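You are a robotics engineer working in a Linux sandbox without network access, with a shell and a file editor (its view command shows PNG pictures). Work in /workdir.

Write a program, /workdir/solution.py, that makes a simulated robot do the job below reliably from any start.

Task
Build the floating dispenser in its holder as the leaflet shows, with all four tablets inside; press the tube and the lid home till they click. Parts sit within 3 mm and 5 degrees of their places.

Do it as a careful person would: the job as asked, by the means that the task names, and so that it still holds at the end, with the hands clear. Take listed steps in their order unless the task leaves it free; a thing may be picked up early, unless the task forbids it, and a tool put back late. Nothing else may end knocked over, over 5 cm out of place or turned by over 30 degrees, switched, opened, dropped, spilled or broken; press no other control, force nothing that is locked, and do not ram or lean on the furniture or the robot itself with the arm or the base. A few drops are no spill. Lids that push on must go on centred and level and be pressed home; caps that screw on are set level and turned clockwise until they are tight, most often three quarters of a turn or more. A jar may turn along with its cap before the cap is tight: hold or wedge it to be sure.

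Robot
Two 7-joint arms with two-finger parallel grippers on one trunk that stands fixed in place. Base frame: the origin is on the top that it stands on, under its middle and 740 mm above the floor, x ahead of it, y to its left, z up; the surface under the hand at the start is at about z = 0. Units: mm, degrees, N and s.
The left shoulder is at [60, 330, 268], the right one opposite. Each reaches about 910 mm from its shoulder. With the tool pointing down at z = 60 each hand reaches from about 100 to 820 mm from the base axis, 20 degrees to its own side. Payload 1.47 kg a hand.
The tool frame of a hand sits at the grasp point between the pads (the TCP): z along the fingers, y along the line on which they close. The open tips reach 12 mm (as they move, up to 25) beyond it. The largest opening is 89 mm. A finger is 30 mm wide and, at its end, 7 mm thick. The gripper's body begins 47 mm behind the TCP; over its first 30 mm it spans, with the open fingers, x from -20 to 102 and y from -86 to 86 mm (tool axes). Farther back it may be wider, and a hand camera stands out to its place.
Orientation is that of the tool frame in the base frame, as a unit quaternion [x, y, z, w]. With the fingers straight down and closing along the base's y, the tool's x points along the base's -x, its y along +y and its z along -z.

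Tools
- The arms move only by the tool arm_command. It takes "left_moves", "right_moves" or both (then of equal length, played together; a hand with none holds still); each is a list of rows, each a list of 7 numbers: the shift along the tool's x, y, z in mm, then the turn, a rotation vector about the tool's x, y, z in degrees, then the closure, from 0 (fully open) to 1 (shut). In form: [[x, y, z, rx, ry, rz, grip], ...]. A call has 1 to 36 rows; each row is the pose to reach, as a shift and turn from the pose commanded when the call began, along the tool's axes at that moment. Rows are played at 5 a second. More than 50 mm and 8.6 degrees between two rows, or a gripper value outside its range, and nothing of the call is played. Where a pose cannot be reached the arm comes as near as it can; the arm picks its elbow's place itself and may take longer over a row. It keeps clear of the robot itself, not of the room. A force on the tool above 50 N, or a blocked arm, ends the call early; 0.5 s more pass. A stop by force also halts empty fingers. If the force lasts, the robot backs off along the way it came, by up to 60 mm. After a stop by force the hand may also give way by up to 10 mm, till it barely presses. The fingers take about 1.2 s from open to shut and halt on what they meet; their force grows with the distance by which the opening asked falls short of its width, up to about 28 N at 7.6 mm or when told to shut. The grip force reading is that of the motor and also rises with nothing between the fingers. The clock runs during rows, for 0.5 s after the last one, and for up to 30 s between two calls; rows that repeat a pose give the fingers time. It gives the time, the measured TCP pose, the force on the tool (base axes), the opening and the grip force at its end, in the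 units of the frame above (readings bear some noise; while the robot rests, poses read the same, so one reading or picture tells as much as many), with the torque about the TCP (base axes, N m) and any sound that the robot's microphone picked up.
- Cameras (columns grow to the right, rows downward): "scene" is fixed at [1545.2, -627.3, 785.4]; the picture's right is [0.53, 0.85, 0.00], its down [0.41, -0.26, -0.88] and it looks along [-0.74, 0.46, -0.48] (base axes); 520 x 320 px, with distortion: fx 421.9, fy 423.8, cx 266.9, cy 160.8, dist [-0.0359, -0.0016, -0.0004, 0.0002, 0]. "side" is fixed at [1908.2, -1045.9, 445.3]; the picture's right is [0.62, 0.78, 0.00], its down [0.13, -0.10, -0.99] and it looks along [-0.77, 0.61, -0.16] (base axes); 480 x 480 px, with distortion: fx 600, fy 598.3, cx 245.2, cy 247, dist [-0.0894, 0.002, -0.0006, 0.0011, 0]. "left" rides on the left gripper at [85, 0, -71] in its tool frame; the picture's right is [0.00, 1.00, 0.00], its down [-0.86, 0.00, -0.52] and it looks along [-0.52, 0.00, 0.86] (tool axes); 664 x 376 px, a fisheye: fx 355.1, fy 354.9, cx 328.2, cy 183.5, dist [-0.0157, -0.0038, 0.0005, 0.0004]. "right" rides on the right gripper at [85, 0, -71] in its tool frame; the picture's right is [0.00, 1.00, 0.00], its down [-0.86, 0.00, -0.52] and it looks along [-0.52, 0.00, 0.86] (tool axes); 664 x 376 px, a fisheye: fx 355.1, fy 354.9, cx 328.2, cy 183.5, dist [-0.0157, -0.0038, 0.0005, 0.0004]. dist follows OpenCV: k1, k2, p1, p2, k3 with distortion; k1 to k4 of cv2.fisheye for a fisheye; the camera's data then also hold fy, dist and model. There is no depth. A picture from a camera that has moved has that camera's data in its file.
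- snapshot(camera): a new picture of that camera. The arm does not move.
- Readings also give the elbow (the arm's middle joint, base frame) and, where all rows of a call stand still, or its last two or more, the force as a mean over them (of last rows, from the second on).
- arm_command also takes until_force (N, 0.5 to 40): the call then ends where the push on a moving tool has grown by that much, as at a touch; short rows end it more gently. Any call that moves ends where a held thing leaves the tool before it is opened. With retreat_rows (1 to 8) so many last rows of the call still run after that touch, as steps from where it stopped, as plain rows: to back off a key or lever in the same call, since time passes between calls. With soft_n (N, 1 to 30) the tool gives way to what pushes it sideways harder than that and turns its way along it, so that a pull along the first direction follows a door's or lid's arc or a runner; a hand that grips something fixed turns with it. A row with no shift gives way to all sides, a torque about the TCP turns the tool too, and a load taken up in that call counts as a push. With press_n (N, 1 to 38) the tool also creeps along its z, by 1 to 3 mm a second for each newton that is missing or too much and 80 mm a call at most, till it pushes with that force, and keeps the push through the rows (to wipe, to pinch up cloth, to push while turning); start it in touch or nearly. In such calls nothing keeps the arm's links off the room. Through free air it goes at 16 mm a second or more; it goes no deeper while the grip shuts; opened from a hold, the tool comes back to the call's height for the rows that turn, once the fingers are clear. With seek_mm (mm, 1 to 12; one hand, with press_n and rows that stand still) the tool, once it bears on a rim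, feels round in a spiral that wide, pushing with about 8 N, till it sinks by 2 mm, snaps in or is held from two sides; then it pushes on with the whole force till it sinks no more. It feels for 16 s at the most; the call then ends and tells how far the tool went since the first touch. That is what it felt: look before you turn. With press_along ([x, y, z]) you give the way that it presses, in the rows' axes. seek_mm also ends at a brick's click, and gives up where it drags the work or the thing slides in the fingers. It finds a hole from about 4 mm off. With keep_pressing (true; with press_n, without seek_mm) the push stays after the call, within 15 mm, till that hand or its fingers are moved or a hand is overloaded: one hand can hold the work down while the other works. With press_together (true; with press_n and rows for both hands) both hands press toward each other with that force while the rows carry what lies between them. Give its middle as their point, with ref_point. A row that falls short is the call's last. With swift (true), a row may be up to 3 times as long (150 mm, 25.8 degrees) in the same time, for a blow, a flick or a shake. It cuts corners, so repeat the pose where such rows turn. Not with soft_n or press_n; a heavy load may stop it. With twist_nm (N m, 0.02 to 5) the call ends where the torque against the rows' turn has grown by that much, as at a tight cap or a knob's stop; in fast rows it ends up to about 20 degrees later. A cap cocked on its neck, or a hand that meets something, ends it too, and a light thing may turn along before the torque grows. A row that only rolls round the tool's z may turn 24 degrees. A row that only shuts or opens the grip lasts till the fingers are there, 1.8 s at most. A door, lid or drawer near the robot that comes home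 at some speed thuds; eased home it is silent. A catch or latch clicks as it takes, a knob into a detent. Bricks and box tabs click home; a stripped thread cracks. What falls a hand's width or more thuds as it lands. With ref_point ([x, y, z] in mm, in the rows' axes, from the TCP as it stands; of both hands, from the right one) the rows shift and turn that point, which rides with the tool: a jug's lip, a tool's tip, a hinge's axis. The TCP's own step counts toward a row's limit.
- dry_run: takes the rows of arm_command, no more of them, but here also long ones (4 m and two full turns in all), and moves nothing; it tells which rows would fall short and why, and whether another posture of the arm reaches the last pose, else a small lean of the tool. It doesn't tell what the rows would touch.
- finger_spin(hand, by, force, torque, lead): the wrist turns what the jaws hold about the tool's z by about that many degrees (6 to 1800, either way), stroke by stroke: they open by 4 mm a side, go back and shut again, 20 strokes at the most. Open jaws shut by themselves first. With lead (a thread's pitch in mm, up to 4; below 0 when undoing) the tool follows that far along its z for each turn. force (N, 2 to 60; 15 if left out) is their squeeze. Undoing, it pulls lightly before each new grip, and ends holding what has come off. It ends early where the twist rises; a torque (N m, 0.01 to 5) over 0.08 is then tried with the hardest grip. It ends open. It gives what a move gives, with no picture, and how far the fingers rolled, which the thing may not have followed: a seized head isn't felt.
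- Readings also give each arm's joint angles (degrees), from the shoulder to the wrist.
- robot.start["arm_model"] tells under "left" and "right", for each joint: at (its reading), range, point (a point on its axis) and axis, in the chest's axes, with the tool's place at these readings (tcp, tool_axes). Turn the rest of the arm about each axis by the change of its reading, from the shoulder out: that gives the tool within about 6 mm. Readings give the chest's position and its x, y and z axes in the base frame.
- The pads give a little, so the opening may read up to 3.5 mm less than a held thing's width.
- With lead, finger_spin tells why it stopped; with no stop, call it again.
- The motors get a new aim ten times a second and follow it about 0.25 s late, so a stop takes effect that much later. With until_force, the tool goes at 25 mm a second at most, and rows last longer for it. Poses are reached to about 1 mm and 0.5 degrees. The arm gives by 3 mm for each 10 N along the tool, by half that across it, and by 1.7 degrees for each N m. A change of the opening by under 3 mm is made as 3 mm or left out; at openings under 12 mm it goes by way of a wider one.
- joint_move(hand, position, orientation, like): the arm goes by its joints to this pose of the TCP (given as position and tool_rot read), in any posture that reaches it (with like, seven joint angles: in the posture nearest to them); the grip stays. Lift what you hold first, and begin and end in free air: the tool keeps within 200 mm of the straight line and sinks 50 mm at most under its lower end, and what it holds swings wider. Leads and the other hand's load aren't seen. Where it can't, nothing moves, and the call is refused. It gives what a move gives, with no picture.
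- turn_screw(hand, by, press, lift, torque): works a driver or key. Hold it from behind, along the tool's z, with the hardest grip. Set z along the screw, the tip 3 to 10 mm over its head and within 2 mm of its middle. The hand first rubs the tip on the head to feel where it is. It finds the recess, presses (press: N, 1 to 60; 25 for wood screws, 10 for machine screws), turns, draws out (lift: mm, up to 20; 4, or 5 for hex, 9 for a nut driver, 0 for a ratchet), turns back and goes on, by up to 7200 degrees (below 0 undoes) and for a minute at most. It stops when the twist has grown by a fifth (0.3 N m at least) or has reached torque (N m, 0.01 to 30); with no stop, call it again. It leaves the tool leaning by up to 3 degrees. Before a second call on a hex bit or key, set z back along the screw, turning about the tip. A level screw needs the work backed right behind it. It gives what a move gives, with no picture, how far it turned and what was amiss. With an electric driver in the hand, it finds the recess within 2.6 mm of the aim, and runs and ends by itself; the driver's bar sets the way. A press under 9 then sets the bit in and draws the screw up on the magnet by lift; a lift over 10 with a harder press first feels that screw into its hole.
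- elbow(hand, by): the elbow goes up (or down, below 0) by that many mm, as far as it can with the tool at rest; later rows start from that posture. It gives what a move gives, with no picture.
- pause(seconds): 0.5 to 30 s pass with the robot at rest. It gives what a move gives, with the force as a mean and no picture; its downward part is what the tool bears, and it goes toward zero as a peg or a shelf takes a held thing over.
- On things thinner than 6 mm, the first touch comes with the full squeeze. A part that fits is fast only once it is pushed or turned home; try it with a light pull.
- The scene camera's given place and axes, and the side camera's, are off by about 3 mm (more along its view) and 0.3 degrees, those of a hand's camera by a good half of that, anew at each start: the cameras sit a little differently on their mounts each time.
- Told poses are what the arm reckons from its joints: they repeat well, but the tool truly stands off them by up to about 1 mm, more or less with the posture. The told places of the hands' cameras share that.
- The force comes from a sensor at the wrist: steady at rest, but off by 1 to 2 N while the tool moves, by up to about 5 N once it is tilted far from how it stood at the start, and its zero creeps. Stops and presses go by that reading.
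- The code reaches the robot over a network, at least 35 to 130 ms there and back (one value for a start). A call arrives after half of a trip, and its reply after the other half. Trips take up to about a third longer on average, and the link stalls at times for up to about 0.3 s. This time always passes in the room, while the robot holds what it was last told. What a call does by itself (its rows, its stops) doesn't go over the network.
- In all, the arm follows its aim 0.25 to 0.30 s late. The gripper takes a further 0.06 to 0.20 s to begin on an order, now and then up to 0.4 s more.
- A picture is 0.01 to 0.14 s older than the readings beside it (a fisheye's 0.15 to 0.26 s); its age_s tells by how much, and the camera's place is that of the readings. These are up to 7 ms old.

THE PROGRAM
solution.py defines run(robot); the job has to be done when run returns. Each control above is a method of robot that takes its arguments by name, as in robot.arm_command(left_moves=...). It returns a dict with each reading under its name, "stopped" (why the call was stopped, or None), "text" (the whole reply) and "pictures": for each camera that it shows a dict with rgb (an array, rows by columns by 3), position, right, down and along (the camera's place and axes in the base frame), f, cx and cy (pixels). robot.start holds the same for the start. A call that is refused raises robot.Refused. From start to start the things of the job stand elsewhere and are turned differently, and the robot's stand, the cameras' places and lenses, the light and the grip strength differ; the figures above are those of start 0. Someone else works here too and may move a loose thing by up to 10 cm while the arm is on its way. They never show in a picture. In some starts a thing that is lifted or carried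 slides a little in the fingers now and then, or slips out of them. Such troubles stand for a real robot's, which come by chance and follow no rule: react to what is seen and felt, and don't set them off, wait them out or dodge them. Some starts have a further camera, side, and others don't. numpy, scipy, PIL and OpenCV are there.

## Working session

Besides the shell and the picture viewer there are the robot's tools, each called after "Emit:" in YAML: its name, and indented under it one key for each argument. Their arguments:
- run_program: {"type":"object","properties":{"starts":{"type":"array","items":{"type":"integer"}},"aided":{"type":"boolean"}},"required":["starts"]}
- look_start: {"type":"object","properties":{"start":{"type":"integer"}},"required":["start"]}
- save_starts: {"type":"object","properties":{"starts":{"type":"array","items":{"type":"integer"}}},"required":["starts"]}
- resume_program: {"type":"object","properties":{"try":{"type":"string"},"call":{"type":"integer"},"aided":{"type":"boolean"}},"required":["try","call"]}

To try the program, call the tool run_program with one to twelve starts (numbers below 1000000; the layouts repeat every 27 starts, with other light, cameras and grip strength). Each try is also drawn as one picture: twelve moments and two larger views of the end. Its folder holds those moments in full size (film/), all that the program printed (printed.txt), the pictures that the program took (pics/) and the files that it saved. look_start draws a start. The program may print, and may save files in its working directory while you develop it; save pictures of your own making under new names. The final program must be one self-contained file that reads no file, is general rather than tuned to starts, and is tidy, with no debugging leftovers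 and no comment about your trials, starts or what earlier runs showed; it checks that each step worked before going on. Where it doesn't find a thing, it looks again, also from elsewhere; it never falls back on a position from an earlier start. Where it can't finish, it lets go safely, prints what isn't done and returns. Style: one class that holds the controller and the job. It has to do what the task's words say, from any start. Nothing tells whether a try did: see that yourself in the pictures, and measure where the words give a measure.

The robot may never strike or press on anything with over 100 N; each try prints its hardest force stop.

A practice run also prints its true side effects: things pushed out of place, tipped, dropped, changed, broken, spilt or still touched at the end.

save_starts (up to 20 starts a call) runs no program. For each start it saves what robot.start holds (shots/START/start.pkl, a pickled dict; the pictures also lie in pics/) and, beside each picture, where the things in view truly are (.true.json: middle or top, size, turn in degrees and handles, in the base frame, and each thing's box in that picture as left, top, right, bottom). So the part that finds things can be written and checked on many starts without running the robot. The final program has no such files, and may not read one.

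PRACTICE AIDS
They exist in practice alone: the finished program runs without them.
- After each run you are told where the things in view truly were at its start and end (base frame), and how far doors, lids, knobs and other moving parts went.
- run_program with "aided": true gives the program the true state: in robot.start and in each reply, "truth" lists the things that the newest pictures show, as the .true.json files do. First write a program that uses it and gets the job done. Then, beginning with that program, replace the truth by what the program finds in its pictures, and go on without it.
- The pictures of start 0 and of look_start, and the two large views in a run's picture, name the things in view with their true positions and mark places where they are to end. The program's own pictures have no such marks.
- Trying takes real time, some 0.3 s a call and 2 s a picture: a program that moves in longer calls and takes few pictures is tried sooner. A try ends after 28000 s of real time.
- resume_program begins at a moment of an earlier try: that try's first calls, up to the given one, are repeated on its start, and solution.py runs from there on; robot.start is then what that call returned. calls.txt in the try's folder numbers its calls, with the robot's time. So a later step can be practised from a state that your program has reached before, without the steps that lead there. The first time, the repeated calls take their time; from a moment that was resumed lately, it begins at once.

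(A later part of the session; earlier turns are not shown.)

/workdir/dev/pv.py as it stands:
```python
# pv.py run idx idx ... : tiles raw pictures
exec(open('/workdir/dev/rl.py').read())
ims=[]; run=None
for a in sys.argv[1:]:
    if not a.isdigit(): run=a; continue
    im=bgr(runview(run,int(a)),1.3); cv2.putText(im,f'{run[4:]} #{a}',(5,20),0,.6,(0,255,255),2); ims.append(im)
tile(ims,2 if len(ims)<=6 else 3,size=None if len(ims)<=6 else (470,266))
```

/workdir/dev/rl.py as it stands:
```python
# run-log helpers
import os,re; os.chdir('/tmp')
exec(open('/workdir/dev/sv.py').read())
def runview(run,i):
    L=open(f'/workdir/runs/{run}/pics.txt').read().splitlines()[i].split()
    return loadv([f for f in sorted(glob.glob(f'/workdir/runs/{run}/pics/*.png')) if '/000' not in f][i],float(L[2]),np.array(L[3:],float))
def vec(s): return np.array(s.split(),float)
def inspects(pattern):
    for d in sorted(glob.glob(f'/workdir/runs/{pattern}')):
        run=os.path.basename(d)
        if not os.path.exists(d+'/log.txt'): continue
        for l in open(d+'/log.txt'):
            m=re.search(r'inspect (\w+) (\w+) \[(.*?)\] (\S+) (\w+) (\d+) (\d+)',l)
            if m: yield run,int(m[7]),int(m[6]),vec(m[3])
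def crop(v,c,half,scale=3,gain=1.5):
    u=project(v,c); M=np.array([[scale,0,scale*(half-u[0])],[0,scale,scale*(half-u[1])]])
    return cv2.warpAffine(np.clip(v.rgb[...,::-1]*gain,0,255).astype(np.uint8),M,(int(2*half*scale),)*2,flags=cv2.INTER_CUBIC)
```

```bash
cd /workdir && grep -A28 "dropped tube" runs/034_start20/log.txt | cut -c1-150; echo; grep -A22 "dropped float" runs/034_start1/log.txt | cut -c1-150; echo; grep -A12 "dropped sleeve" runs/034_start19/log.txt | cut -c1-150
```

```text
 276.1  . dropped tube 26.02 12
 279.1  . slip None [451.3 -21.2 229.8] 0.0
 279.1 s  setback: the tube slipped out of the fingers
 282.4  . inspect left tube [454.55 -23.29  93.  ] 0.19 tube 3 46 False
 284.2  . inspect left tube [456.1  -26.32  92.91] 0.28 tube 3 47 False
 287.6  . inspect left tube [444.5  -24.52  93.  ] 0.19 tube 3 48 False
 287.6 s  setback: the tube is not seen in its place
 302.4  . locate tube [436.6  117.25  27.3 ] [-0.29  0.34  0.  ] 85.0 85.0 0.82 0.95 True [] 0.16 50
 308.0  . locate tube [436.42 118.27  27.3 ] [-0.18  1.02 -0.  ] 85.0 85.0 0.69 0.9 False [] 0.16 51
 315.1  . grip tube 43.6 27.6 [-0.17  0.32 -0.32]
 316.5  . held tube [-29.23   0.05  25.48] [0.66 0.05 1.34] -65.44 0.59 43.6 52
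 322.5  . held tube [-34.79   0.06  25.09] [-5.56  0.01 -0.39] -72.34 0.1 43.6 53
 322.5  . held tube [-24.12  -0.26  14.9 ] [  5.11  -0.3  -10.58] -93.65 0.12 43.6 53
 327.8  . put tube False [  1.52  -0.32 -11.88] 0.0
 327.8 s  setback: the tube did not come down on the table
 331.8  . held tube [-23.44  -0.04  24.7 ] [ 5.79 -0.08 -0.78] -66.58 0.16 43.6 54
 331.8  . held tube [-14.15   0.08  18.62] [15.08  0.03 -6.87] -65.22 0.25 43.6 54
 337.1  . put tube False [ -0.07  -0.03 -11.78] 0.0
 337.1 s  setback: the tube did not come down on the table
 340.9  . held tube [-31.58   0.04  24.33] [-2.35 -0.01 -1.16] -71.74 0.08 43.6 55
 340.9  . held tube [-24.23  -0.13  14.48] [  5.    -0.18 -11.  ] -96.54 0.11 43.6 55
 346.1  . put tube False [ -0.27   0.27 -12.88] 0.0
 346.1 s  setback: the tube did not come down on the table
 363.5  . held tube [-22.64  -0.09  21.21] [ 6.58 -0.13 -4.27] -69.45 0.14 43.6 56
 363.5  . held tube [-25.24   0.31  18.69] [ 3.98  0.27 -6.8 ] -94.6 0.1 43.6 56
 368.7  . put tube False [ -0.67  -0.55 -11.98] 0.0
 368.7 s  setback: the tube did not come down on the table
 376.4  . held tube [-22.03   0.12  20.2 ] [ 7.2   0.07 -5.28] -70.07 0.16 43.6 57
 376.4  . held tube [-26.12  -0.06  15.95] [ 3.1  -0.1  -9.54] -97.37 0.14 43.6 57

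 714.7  . dropped float 13.45 12
 717.7  . slip None [325.9 -54.  265.4] 0.0
 717.7 s  setback: the float slipped out of the fingers
 720.8  . inspect left tube [330.55 -50.41  92.53] 0.6 float 8 94 False
 722.6  . inspect left tube [329.37 -50.09  92.57] 0.7 float 8 95 False
 726.5  . inspect left tube [329.07 -49.99  92.48] 0.74 float 8 96 False
 726.5 s  setback: the float is not seen in its place
 741.7  . inspect left tube [329.2  -50.12  92.61] 0.62 tablet 7 98 True -2.7 [0.48]
 745.3  . locate float [443.48 194.6   19.  ] [-7.08 -5.79  0.  ] 0.0 0.0 0.19 0.36 False [] 0.0 99
 745.3 s  setback: the float is not where or as it was seen
 822.5  . inspect right tube [329.85 -50.16  92.71] 0.62 tablet 7 115 True -4.2 [0.52]
 827.0  . locate float [447.38 229.67  19.  ] [8.68 6.58 0.  ] 0.0 0.0 0.09 -0.04 False [] 0.0 116
 827.0 s  setback: the float is not where or as it was seen

  70.2  . dropped sleeve 50.17 0
  73.5  . slip None [567.8 -17.8 153.2] 0.0
  73.5 s  setback: the sleeve slipped out of the fingers
  76.8  . inspect right sleeve [550.44  32.03  40.42] 0.24 sleeve 1 12 False
  81.5  . inspect right sleeve [550.7   34.37  40.68] 0.23 sleeve 1 13 False
  83.3  . inspect right sleeve [548.92  33.41  40.97] 0.22 sleeve 1 14 False
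  83.3 s  setback: the sleeve is not seen in its place
  99.6  . locate sleeve [ 406.87 -103.53   26.  ] [-0.14  0.12  0.  ] 90.0 90.0 0.86 0.9 True [] 0.0 16
  99.6 s  setback: the sleeve can't be taken where it is
 102.4  . locate sleeve [ 407.27 -102.78   26.  ] [-0.22 -0.27  0.  ] 90.0 90.0 0.87 0.9 True [] 1.0 17
 102.4 s  setback: the sleeve can't be taken where it is
```

```bash
cd /workdir && python dev/pv.py 034_start20 52 53 54 034_start1 99 116 034_start19 16
```

```text
(no output)
```

View /workdir/dev/a.png

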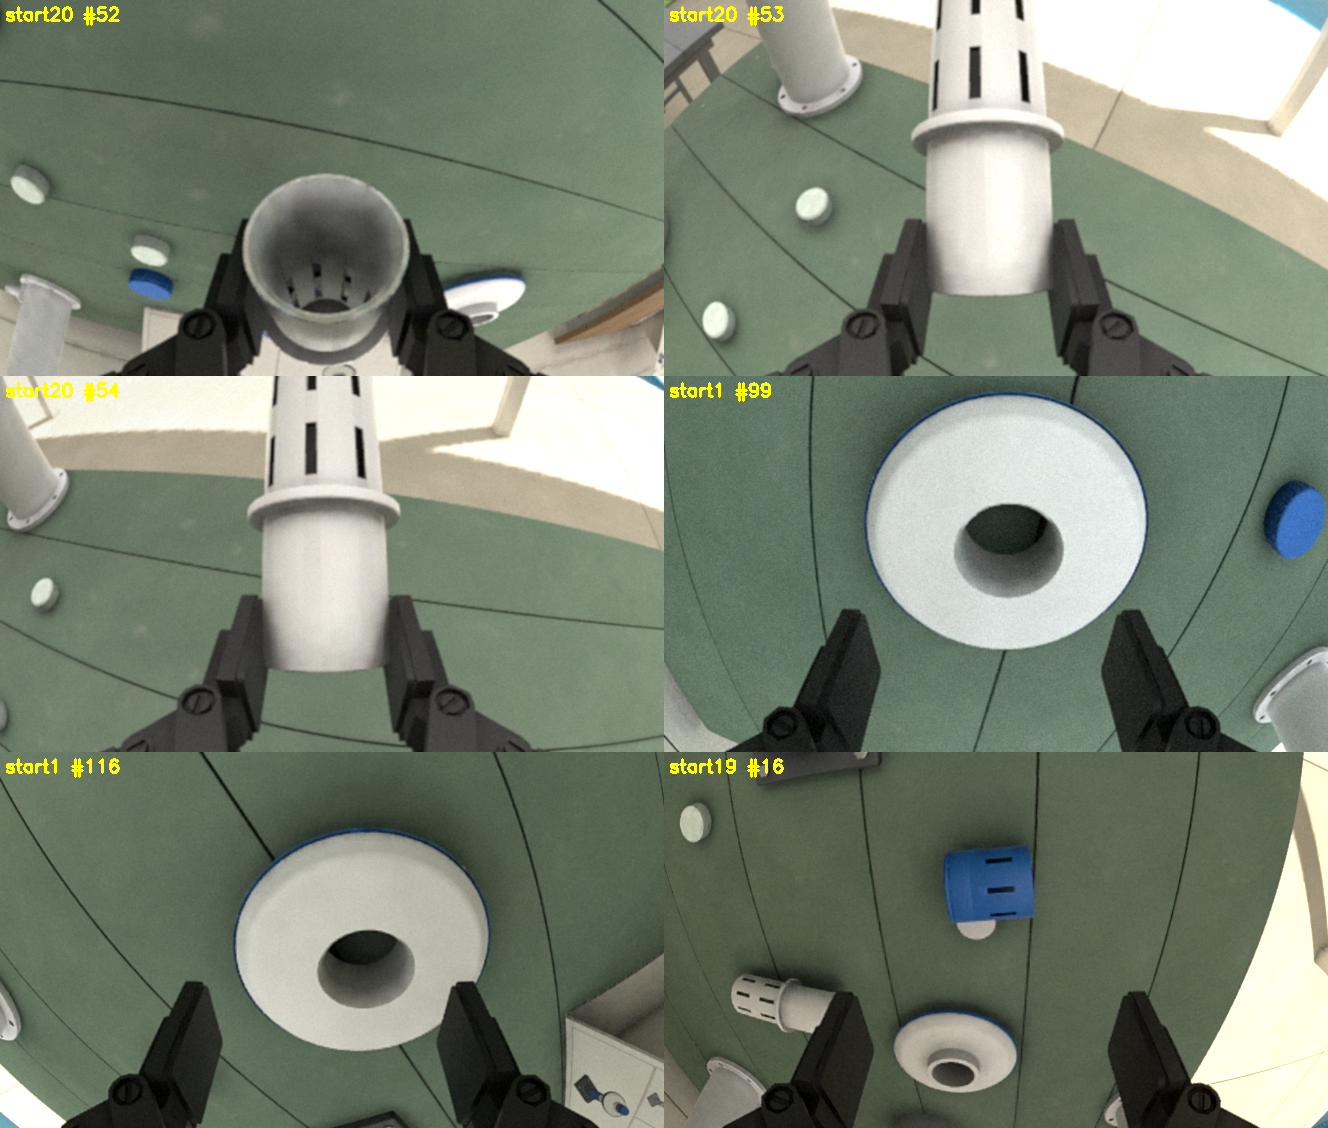

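```bash
cd /workdir; bash dev/build.sh; wc -l src/*.py solution.py; cat dev/build.sh; cat src/10_head.py src/20_parts.py
```

```text
    84 src/10_head.py
   140 src/20_parts.py
   188 src/30_vision.py
   370 src/40_finding.py
   224 src/50_arms.py
   892 src/60_job.py
  1898 solution.py
  3796 total
#!/bin/bash
# usage: build.sh [extra dev files appended]
cd /workdir; cat src/*.py "$@" > solution.py; python -c "import ast;ast.parse(open('/workdir/solution.py').read())"
"""Builds the floating dispenser in its holder, in the leaflet's order: flow sleeve, ballast
weight, tablet tube (pressed home), four tablets, float, lid (pressed home).

Units are mm, degrees and N; positions are in the robot's base frame unless told otherwise.
"""
from itertools import islice
from types import SimpleNamespace

import cv2
import numpy as np
from scipy import ndimage
from scipy.optimize import least_squares
from scipy.spatial.transform import Rotation

# ------------------------------------------------------------------------------------------
# The robot
# ------------------------------------------------------------------------------------------
HANDS = ("left", "right")
SIDE = {"left": 1, "right": -1}
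OTHER = {"left": "right", "right": "left"}
UP = np.array([0.0, 0.0, 1.0])
TOOL_DOWN = np.diag([-1.0, 1.0, -1.0])
FULL_OPENING = 89.0
CAMERA_PLACE = np.array([85.0, 0.0, -71.0])
CAMERA_PITCH = 31.1
ROW_SHIFT, ROW_TURN, CALL_ROWS = 42.0, 8.0, 21
STRAIGHTEST_ELBOW = 42.0
PEDESTAL_RADIUS = 78.0
SURVEY_POSES = (((400, 170, 410), 0), ((250, 190, 375), -31), ((400, 170, 410), 20), ((330, 120, 470), -10))


def turn(vector):
    """Rotation matrix of a rotation vector in degrees."""
    return Rotation.from_rotvec(vector, degrees=True).as_matrix()


def turn_between(first, second):
    """Rotation vector, in the base frame, that takes one orientation to another."""
    return Rotation.from_matrix(second @ first.T).as_rotvec(degrees=True)


def unit(vector):
    return vector / (np.linalg.norm(vector, axis=-1, keepdims=True) + 1e-12)


def wrap(angle):
    return (angle + 180.0) % 360.0 - 180.0


def heading(vector):
    return np.degrees(np.arctan2(vector[1], vector[0]))


def level(angle):
    """Horizontal unit vector with the given heading."""
    return np.array([np.cos(np.radians(angle)), np.sin(np.radians(angle)), 0.0])


def slant(axis):
    """Angle between a unit vector and the vertical."""
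    return np.degrees(np.arccos(np.clip(axis[2], -1.0, 1.0)))


def attitude(yaw, tilt=0.0):
    """Tool orientation whose camera faces `yaw` and whose fingers lean by `tilt` that way."""
    return turn([0, 0, yaw]) @ turn([0, -tilt, 0]) @ TOOL_DOWN


def yaw_and_tilt(rot):
    yaw = heading(rot[:, 1]) - 90.0
    return yaw, np.degrees(np.arctan2(rot[:, 2] @ level(yaw), -rot[2, 2]))


def frame_along(axis):
    """Any orientation whose z is the given axis."""
    first = unit(np.cross([0.0, 1.0, 0.0] if abs(axis[1]) < 0.9 else [1.0, 0.0, 0.0], axis))
    return np.column_stack([first, np.cross(axis, first), axis])


def tip_reach(opening):
    """How far the finger tips stand beyond the TCP; the fingers swing on 55 mm links."""
    return np.sqrt(55.0 ** 2 - (opening / 2 - 9.0) ** 2) - 30.0


# ------------------------------------------------------------------------------------------
# The parts
# ------------------------------------------------------------------------------------------
def round_part(colour, section, rims, walls, outline, core, **more):
    """A body of revolution. `section` is its (radius, height) polygon, `rims` are the circles
    that show as edges, `walls` its cylinders (radius, from, to); the circles `outline` bound its
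    patch of colour from outside and `core` from inside. Heights are kept from the part's middle."""
    section = np.array(section, float)
    radius, height = section.max(0)
    solid = np.zeros((int(height * 4) + 9, int(radius * 4) + 9), np.uint8)
    cv2.fillPoly(solid, [np.round(section * 4 + [0, 4]).astype(np.int32)], 1)
    solid = cv2.erode(solid, np.ones((5, 5), np.uint8))
    middle = np.array([0.0, height / 2])
    return SimpleNamespace(
        colour=colour, radius=radius, height=height, solid=solid,
        rims=np.array(rims, float) - middle, outline=np.array(outline, float) - middle,
        core=np.array(core, float) - middle,
        walls=np.array(walls, float).reshape(-1, 3) - [0.0, height / 2, height / 2], **more)


# width: where it is gripped; grip: height of the finger tips over its foot for building it in;
# lowest: the same for shifting or turning it; seat: height of its foot in the finished dispenser.
PARTS = {
    "sleeve": round_part(
        "blue",
        [(0, 0), (25, 0), (26, 1), (26, 58), (23.5, 58), (23.5, 18), (18, 18), (18, 4), (0, 4)],
        rims=[(25.8, 58), (23.5, 58), (25.6, 0.6)], walls=[(26, 2, 56)],
        outline=[(25.6, 0.5), (26, 58)], core=[(25.6, 0.5), (26, 58)],
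        width=52.0, grip=36.0, lowest=25.0, seat=12.0),
    "ballast": round_part(
        "pale", [(0, 0), (15.5, 0), (17, 1.5), (17, 11.5), (15.5, 13), (0, 13)],
        rims=[(15.4, 13), (17, 1.5)], walls=[],
        outline=[(17, 2), (17, 12)], core=[(16, 0.5), (16, 12.5)],
        width=34.0, grip=4.5, lowest=3.0, seat=16.5),
    "tube": round_part(
        "pale",
        [(0, 0), (20.5, 0), (22.2, 2), (22.2, 69.5), (28, 69.5), (28, 73.5), (22.2, 73.5),
         (22.2, 125), (20.1, 125), (20.1, 3.5), (0, 3.5)],
        rims=[(20.7, 125), (28, 73.5), (28, 70), (22, 1.5)],
        walls=[(22.2, 4, 68), (22.2, 76, 123)],
        outline=[(21.5, 0.5), (28, 69.5), (28, 73.5), (22.2, 125)], core=[(21.5, 1), (22.2, 125)],
        width=44.4, grip=76.0, lowest=76.0, seat=30.5),
    "tablet": round_part(
        "pale", [(0, 0), (15.8, 0), (18, 2.3), (18, 13.7), (15.8, 16), (0, 16)],
        rims=[(16, 16), (18, 13.7), (18, 2.3), (16, 0)], walls=[(18, 4, 12)],
        outline=[(17.5, 4), (17.5, 15)], core=[(16.5, 0.5), (16.5, 15.5)],
        width=36.0, grip=7.0, lowest=3.0, seat=34.0),
    "float": round_part(
        "pale",
        [(22.5, 0), (50, 0), (68.4, 9), (68.4, 14), (60, 19), (27.8, 25), (27.8, 38), (22.5, 38)],
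        rims=[(27.7, 37.7), (22.5, 37.7), (67.6, 14)], walls=[],
        outline=[(68, 14), (27.8, 38)], core=[(66, 15)],
        width=55.6, grip=27.0, lowest=26.5, seat=104.0),
    "lid": round_part(
        "blue", [(22.7, 0), (26.4, 0), (26.4, 16), (25.4, 17), (0, 17), (0, 13), (22.7, 13)],
        rims=[(26.2, 16.4), (26.2, 0.5), (22.7, 0)], walls=[(26.4, 4, 13)],
        outline=[(26.3, 0.5), (26.3, 16.4)], core=[(26.3, 0.5), (26.3, 16.4)],
        width=52.8, grip=5.0, lowest=3.0, seat=142.5),
}
# What shows from above once a part is built in: its edges, and a circle on its upper face.
TOP_RIMS = {"sleeve": [(25.8, 58), (23.5, 58)], "tube": [(22.2, 125), (20.1, 125)], "float": [(68.2, 14)],
            "lid": [(26.2, 16.4)]}
TOP_FACES = {"sleeve": (24.7, 58), "ballast": (9, 13), "tube": (21.1, 125), "float": (45, 21.8), "lid": (14, 17)}
BUILD_ORDER = ("sleeve", "ballast", "tube", "tablet", "tablet", "tablet", "tablet", "float", "lid")
LOOKS_LIKE = {"ballast": "tablet"}
OPEN_END = {"sleeve": 1, "lid": -1}
DROPPED_IN = ("ballast", "tablet")
PRESS_FORCES = {"tube": (16, 22, 28, 34), "lid": (12, 16, 20)}
PRESSING_OPENING = 35.0
TIPPING_OPENING, TIPPING_START, TIPPING_STROKE = 50.0, 16.5, 21.0
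WIDEST_BALLAST = 34.4
FINGER_ROOM = 24.0
TUBE_REST_SLANT = 85.0
TUBE_REST_HEIGHT = 27.3
TINT_LIMIT = 0.33
LOOSE_TOP, LIFT = 60.0, 75.0
MOST_SETBACKS, MOST_SLACK = 12, 30.0

PLATE_HALF, PLATE_TOP = 55.0, 12.0
BOLT_OFFSET, BOLT_TOP = 42.9, 14.5
SOCKET_RADIUS, SOCKET_TOP = 33.5, 34.0
LEAFLET_HALF, LEAFLET_DEPTH, LEAFLET_TOP, LEAFLET_LEAN = 210.0, 193.0, 265.0, 27.0
WALL_GAP = 10.0


def thing(kind, centre, axis=UP, **more):
    return SimpleNamespace(kind=kind, centre=np.array(centre, float), axis=np.array(axis, float), **more)


def seen_from_above(kind):
    """A part's shape with only those edges that show once it is built in."""
    shape = PARTS[kind]
    return SimpleNamespace(**{**vars(shape), "rims": np.array(TOP_RIMS[kind]) - [0.0, shape.height / 2], "walls": []})


def top_of(part):
    return part.centre[2] + PARTS[part.kind].height / 2


def foot_of(part):
    return part.centre[2] - PARTS[part.kind].height / 2


def circles(radii_and_heights, count):
    """Points and tangents on circles round the z axis."""
    angle = np.linspace(0, 2 * np.pi, count, endpoint=False)
    radius, height = np.asarray(radii_and_heights, float).T[:, :, None]
    points = np.stack([radius * np.cos(angle), radius * np.sin(angle), height + 0 * angle], -1)
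    tangents = np.broadcast_to(np.stack([-np.sin(angle), np.cos(angle), 0 * angle], -1), points.shape)
    return points.reshape(-1, 3), tangents.reshape(-1, 3)


def visible_edges(shape, centre, axis, eye):
    """Points and tangents on those edges of a part that can be seen from `eye`."""
    frame = frame_along(axis)
    eye = (eye - centre) @ frame
    points, tangents = ([each] for each in circles(shape.rims, 72))
    for radius, low, high in shape.walls:
        away = np.hypot(eye[0], eye[1])
        if away > 1.2 * radius:
            heights = np.arange(low, high, 2.5)
            for side in (-1, 1):
                foot = radius * level(heading(eye) + side * np.degrees(np.arccos(radius / away)))
                points.append(foot + heights[:, None] * UP)
                tangents.append(np.tile(UP, (len(heights), 1)))
    points, tangents = np.vstack(points), np.vstack(tangents)
    steps = np.arange(0.5, np.hypot(2 * shape.radius, shape.height), 1.0)
    sight = points[:, None] + unit(eye - points)[:, None] * steps[:, None]
    rows = np.clip((sight[..., 2] + shape.height / 2) * 4 + 4.5, 0, shape.solid.shape[0] - 1)
    columns = np.minimum(np.hypot(sight[..., 0], sight[..., 1]) * 4 + 0.5, shape.solid.shape[1] - 1)
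    seen = ~shape.solid[rows.astype(int), columns.astype(int)].any(1)
    return points[seen] @ frame.T + centre, tangents[seen] @ frame.T


def bolt_places(holder):
    """The four bolt heads of a holder given as (x, y, yaw)."""
    return np.array([[holder[0], holder[1], BOLT_TOP] + np.sqrt(2) * BOLT_OFFSET * level(holder[2] + angle)
                     for angle in (45, 135, 225, 315)])
```

```bash
cd /workdir; cat src/30_vision.py
```

```text
# ------------------------------------------------------------------------------------------
# Cameras
# ------------------------------------------------------------------------------------------
def make_view(picture, opening=None):
    """A picture with its camera. For a hand camera, `opening` is that of the fingers."""
    left, _, right = np.linalg.svd(np.array([picture["right"], picture["down"], picture["along"]], float))
    view = SimpleNamespace(
        rgb=np.asarray(picture["rgb"])[..., :3].astype(np.float32), pos=np.array(picture["position"], float),
        rot=left @ right, focal=np.array([picture["f"], picture.get("fy", picture["f"])], float),
        middle=np.array([picture["cx"], picture["cy"]], float), fisheye=picture.get("model") == "fisheye",
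        dist=np.array(picture.get("dist", [0.0] * 5), float), opening=opening, masks=None)
    view.smooth = cv2.GaussianBlur(view.rgb, (0, 0), 0.7)
    if opening is not None:
        sin, cos = np.sin(np.radians(CAMERA_PITCH)), np.cos(np.radians(CAMERA_PITCH))
        view.tool_rot = view.rot.T @ np.array([[0, 1, 0], [-cos, 0, -sin], [-sin, 0, cos]])
        view.tool_pos = view.pos - view.tool_rot @ CAMERA_PLACE
    return view


def remounted(view, mount):
    """The view with its camera shifted and turned by `mount` (six numbers, camera axes)."""
    return SimpleNamespace(**{**vars(view), "pos": view.pos + mount[:3] @ view.rot, "rot": turn(mount[3:]) @ view.rot})


def distortion(view, value):
    square, k = value * value, view.dist
    if view.fisheye:
        return 1 + square * (k[0] + square * (k[1] + square * (k[2] + square * k[3])))
    return 1 + square * (k[0] + square * k[1])


def project(view, points):
    """Pixels of points; those far off the camera's axis land well outside the picture."""
    local = (np.asarray(points, float) - view.pos) @ view.rot.T
    across = np.hypot(local[..., 0], local[..., 1]) + 1e-9
    angle = np.arctan2(across, local[..., 2])
    spread = np.minimum(angle, 1.5) if view.fisheye else np.tan(np.minimum(angle, 1.0))
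    return local[..., :2] * (spread * distortion(view, spread) / across)[..., None] * view.focal + view.middle


def sight_lines(view, pixels):
    offset = (np.asarray(pixels, float) - view.middle) / view.focal
    radius = np.hypot(offset[..., 0], offset[..., 1]) + 1e-9
    spread = radius
    for _ in range(5):
        spread = radius / distortion(view, spread)
    angle = spread if view.fisheye else np.arctan(spread)
    return np.concatenate([offset * (np.sin(angle) / radius)[..., None], np.cos(angle)[..., None]], -1) @ view.rot


def at_height(view, pixels, height):
    """Where the sight lines of pixels meet a level plane."""
    lines = sight_lines(view, pixels)
    return view.pos + lines * ((height - view.pos[2]) / np.minimum(lines[..., 2], -1e-3))[..., None]


def in_picture(view, pixels, margin=0.0):
    size = np.array(view.rgb.shape[1::-1]) - 1
    return ((pixels >= margin) & (pixels <= size - margin)).all(-1)


def sample(image, pixels):
    """Values of an image at a two-dimensional array of pixels."""
    pixels = pixels.astype(np.float32)
    return cv2.remap(image, pixels[..., 0], pixels[..., 1], cv2.INTER_LINEAR)


def finger_boxes(opening):
    """The fingers and their links as boxes (low corner, high corner) in the tool frame."""
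    tip, half = tip_reach(opening), opening / 2
    one = [((-15, half, tip - 20), (15, half + 7, tip)),
           ((-15, half, tip - 52), (15, half + 14, tip - 18)),
           ((-15, half + 2, tip - 75), (15, half + 30, tip - 40))]
    return np.array(one + [((low[0], -high[1], low[2]), (high[0], -low[1], high[2])) for low, high in one], float)


def behind_fingers(view, points, margin=0.0):
    """Which points the fingers hide from the hand's camera."""
    if view.opening is None:
        return np.zeros(len(points), bool)
    eye = (view.pos - view.tool_pos) @ view.tool_rot
    lines = (points - view.pos) @ view.tool_rot + 1e-9
    boxes = finger_boxes(view.opening) + np.array([-margin, margin])[:, None]
    cuts = (boxes[:, :, None, :] - eye) / lines
    enter, leave = cuts.min(1).max(-1), cuts.max(1).min(-1)
    return ((enter < leave) & (enter > 0) & (enter < 1)).any(0)


def colour_masks(view):
    """Sorts the pixels into table, blue, pale and dark by how they differ from the table's green."""
    if view.masks is None:
        logs = np.log(cv2.GaussianBlur(view.rgb, (0, 0), 1.3) + 4)
        green = 2 * logs[..., 1] - logs[..., 0] - logs[..., 2]
        blue = logs[..., 2] - logs[..., 1]
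        light = np.log(view.smooth.mean(-1) + 4)
        usable = (blue < 0.05) & (light > 3.5)
        likely = usable & (green > np.percentile(green[usable], 85) - 0.1)
        strength = np.median(green[likely])
        green, blue, light = green - strength, blue - np.median(blue[likely]), light - np.median(light[likely])
        is_blue = (blue > 0.33) & (logs[..., 2] - logs[..., 0] > 0.3)
        is_table = (green > -0.4 * strength) & (light < 0.38) & ~is_blue
        rest = ~is_table & ~is_blue
        free = np.ones(light.shape, bool)
        if view.opening is not None:
            grid = np.stack(np.meshgrid(np.arange(0, light.shape[1], 4), np.arange(0, light.shape[0], 4)), -1)
            hidden = behind_fingers(view, view.pos + 500 * sight_lines(view, grid).reshape(-1, 3), 0.8)
            free = ~np.kron(hidden.reshape(grid.shape[:2]), np.ones((4, 4), bool))[:light.shape[0], :light.shape[1]]
        view.masks = dict(table=is_table & free, blue=is_blue & free, pale=rest & (light > -0.05) & free,
                          dark=rest & (light <= -0.05) & free, free=free, green=1 + green / strength, light=light)
    return view.masks


# ------------------------------------------------------------------------------------------
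# Measuring a part by its edges
# ------------------------------------------------------------------------------------------
def moved(part, twist):
    """The part shifted and turned about its middle by six numbers."""
    return thing(part.kind, part.centre + twist[:3], turn(twist[3:]) @ part.axis)


def edge_profiles(view, part, shape, twists, reach):
    """Edge strength across each visible edge of a part, and how far each twist shifts that edge."""
    points, tangents = visible_edges(shape, part.centre, part.axis, view.pos)
    pixels = project(view, points)
    keep = in_picture(view, pixels, 3) & ~behind_fingers(view, points, 0.3)
    points, tangents, pixels = points[keep], tangents[keep], pixels[keep]
    offsets = np.arange(-reach, reach + 0.01, 0.5)
    if not len(points):
        return np.zeros((0, len(offsets))), np.zeros((0, len(twists)))
    along = unit(project(view, points + 0.1 * tangents) - pixels)
    normal = along[:, ::-1] * [1, -1]
    line = pixels[:, None] + normal[:, None] * offsets[:, None]
    colours = sum(sample(view.smooth, line + step * along[:, None]) for step in (-1.5, 0, 1.5)) / 3
    strength = np.linalg.norm(np.gradient(colours, 0.5, axis=1), axis=-1) * in_picture(view, line, 1)
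    motions = twists[:, None, :3] + np.cross(np.radians(twists[:, None, 3:]), points - part.centre)
    shifts = ((project(view, points + 0.01 * motions) - pixels) * normal).sum(-1).T / 0.01
    return ndimage.gaussian_filter1d(strength, 0.8, axis=1), shifts


def fit_edges(views, part, twists, search=0, shape=None):
    """Fits a part's pose to the edges in some views. Each row of `twists` is one way in which it
    may be off, scaled to the expected size of that error; the first `search` of them are tried on
    a grid before the fine fit. The result's `support` is the share of its edges that was found."""
    shape, twists = shape or PARTS[part.kind], np.array(twists, float)
    amounts = np.zeros(len(twists))

    def profiles(reach):
        found = [edge_profiles(view, moved(part, amounts @ twists), shape, twists, reach) for view in views]
        return np.vstack([each[0] for each in found]), np.vstack([each[1] for each in found])

    for span in (2.0, 0.6) if search else ():
        strength, shifts = profiles(30)
        strength = ndimage.gaussian_filter1d(strength / (strength + 8), span, axis=1)
        grid = np.stack(np.meshgrid(*[np.linspace(-span, span, 21 if search > 2 else 41)] * search), -1)
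        grid = grid.reshape(-1, search)
        columns = np.clip(np.round(grid @ shifts[:, :search].T * 2).astype(int) + 60, 0, 120)
        amounts[:search] += grid[strength[np.arange(len(strength)), columns].sum(1).argmax()]
    support = 0.0
    for reach in (3.0, 2.0, 2.0, 2.0):
        strength, shifts = profiles(reach)
        if len(strength) < 12:
            break
        rows, peak = np.arange(len(strength)), strength.argmax(1)
        inner = np.clip(peak, 1, strength.shape[1] - 2)
        before, top, after = (strength[rows, inner + step] for step in (-1, 0, 1))
        offset = (inner + np.clip((before - after) / (2 * (before - 2 * top + after) - 1e-6), -1, 1)) / 2 - reach
        weight = (peak == inner) * np.clip((top - 1.5) / 5, 0, 1)
        step = np.zeros(len(twists))
        for _ in range(4):
            error = offset - shifts @ step
            robust = weight / (1 + (error / 0.6) ** 2) ** 2 if step.any() else weight
            step = np.linalg.solve((shifts.T * robust) @ shifts + np.eye(len(twists)),
                                   (shifts.T * robust) @ offset - amounts)
        amounts += step
        support = np.mean((weight > 0.2) & (abs(offset - shifts @ step) < 1.0))
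    result = moved(part, amounts @ twists)
    result.support = support
    return result


def twists_along(rot, *errors):
    """Rows for fit_edges from pairs (index of the shift or turn along the axes `rot`, its size)."""
    rows = np.zeros((len(errors), 6))
    for row, (index, size) in zip(rows, errors):
        row[index // 3 * 3:index // 3 * 3 + 3] = size * rot[:, index % 3]
    return rows
```

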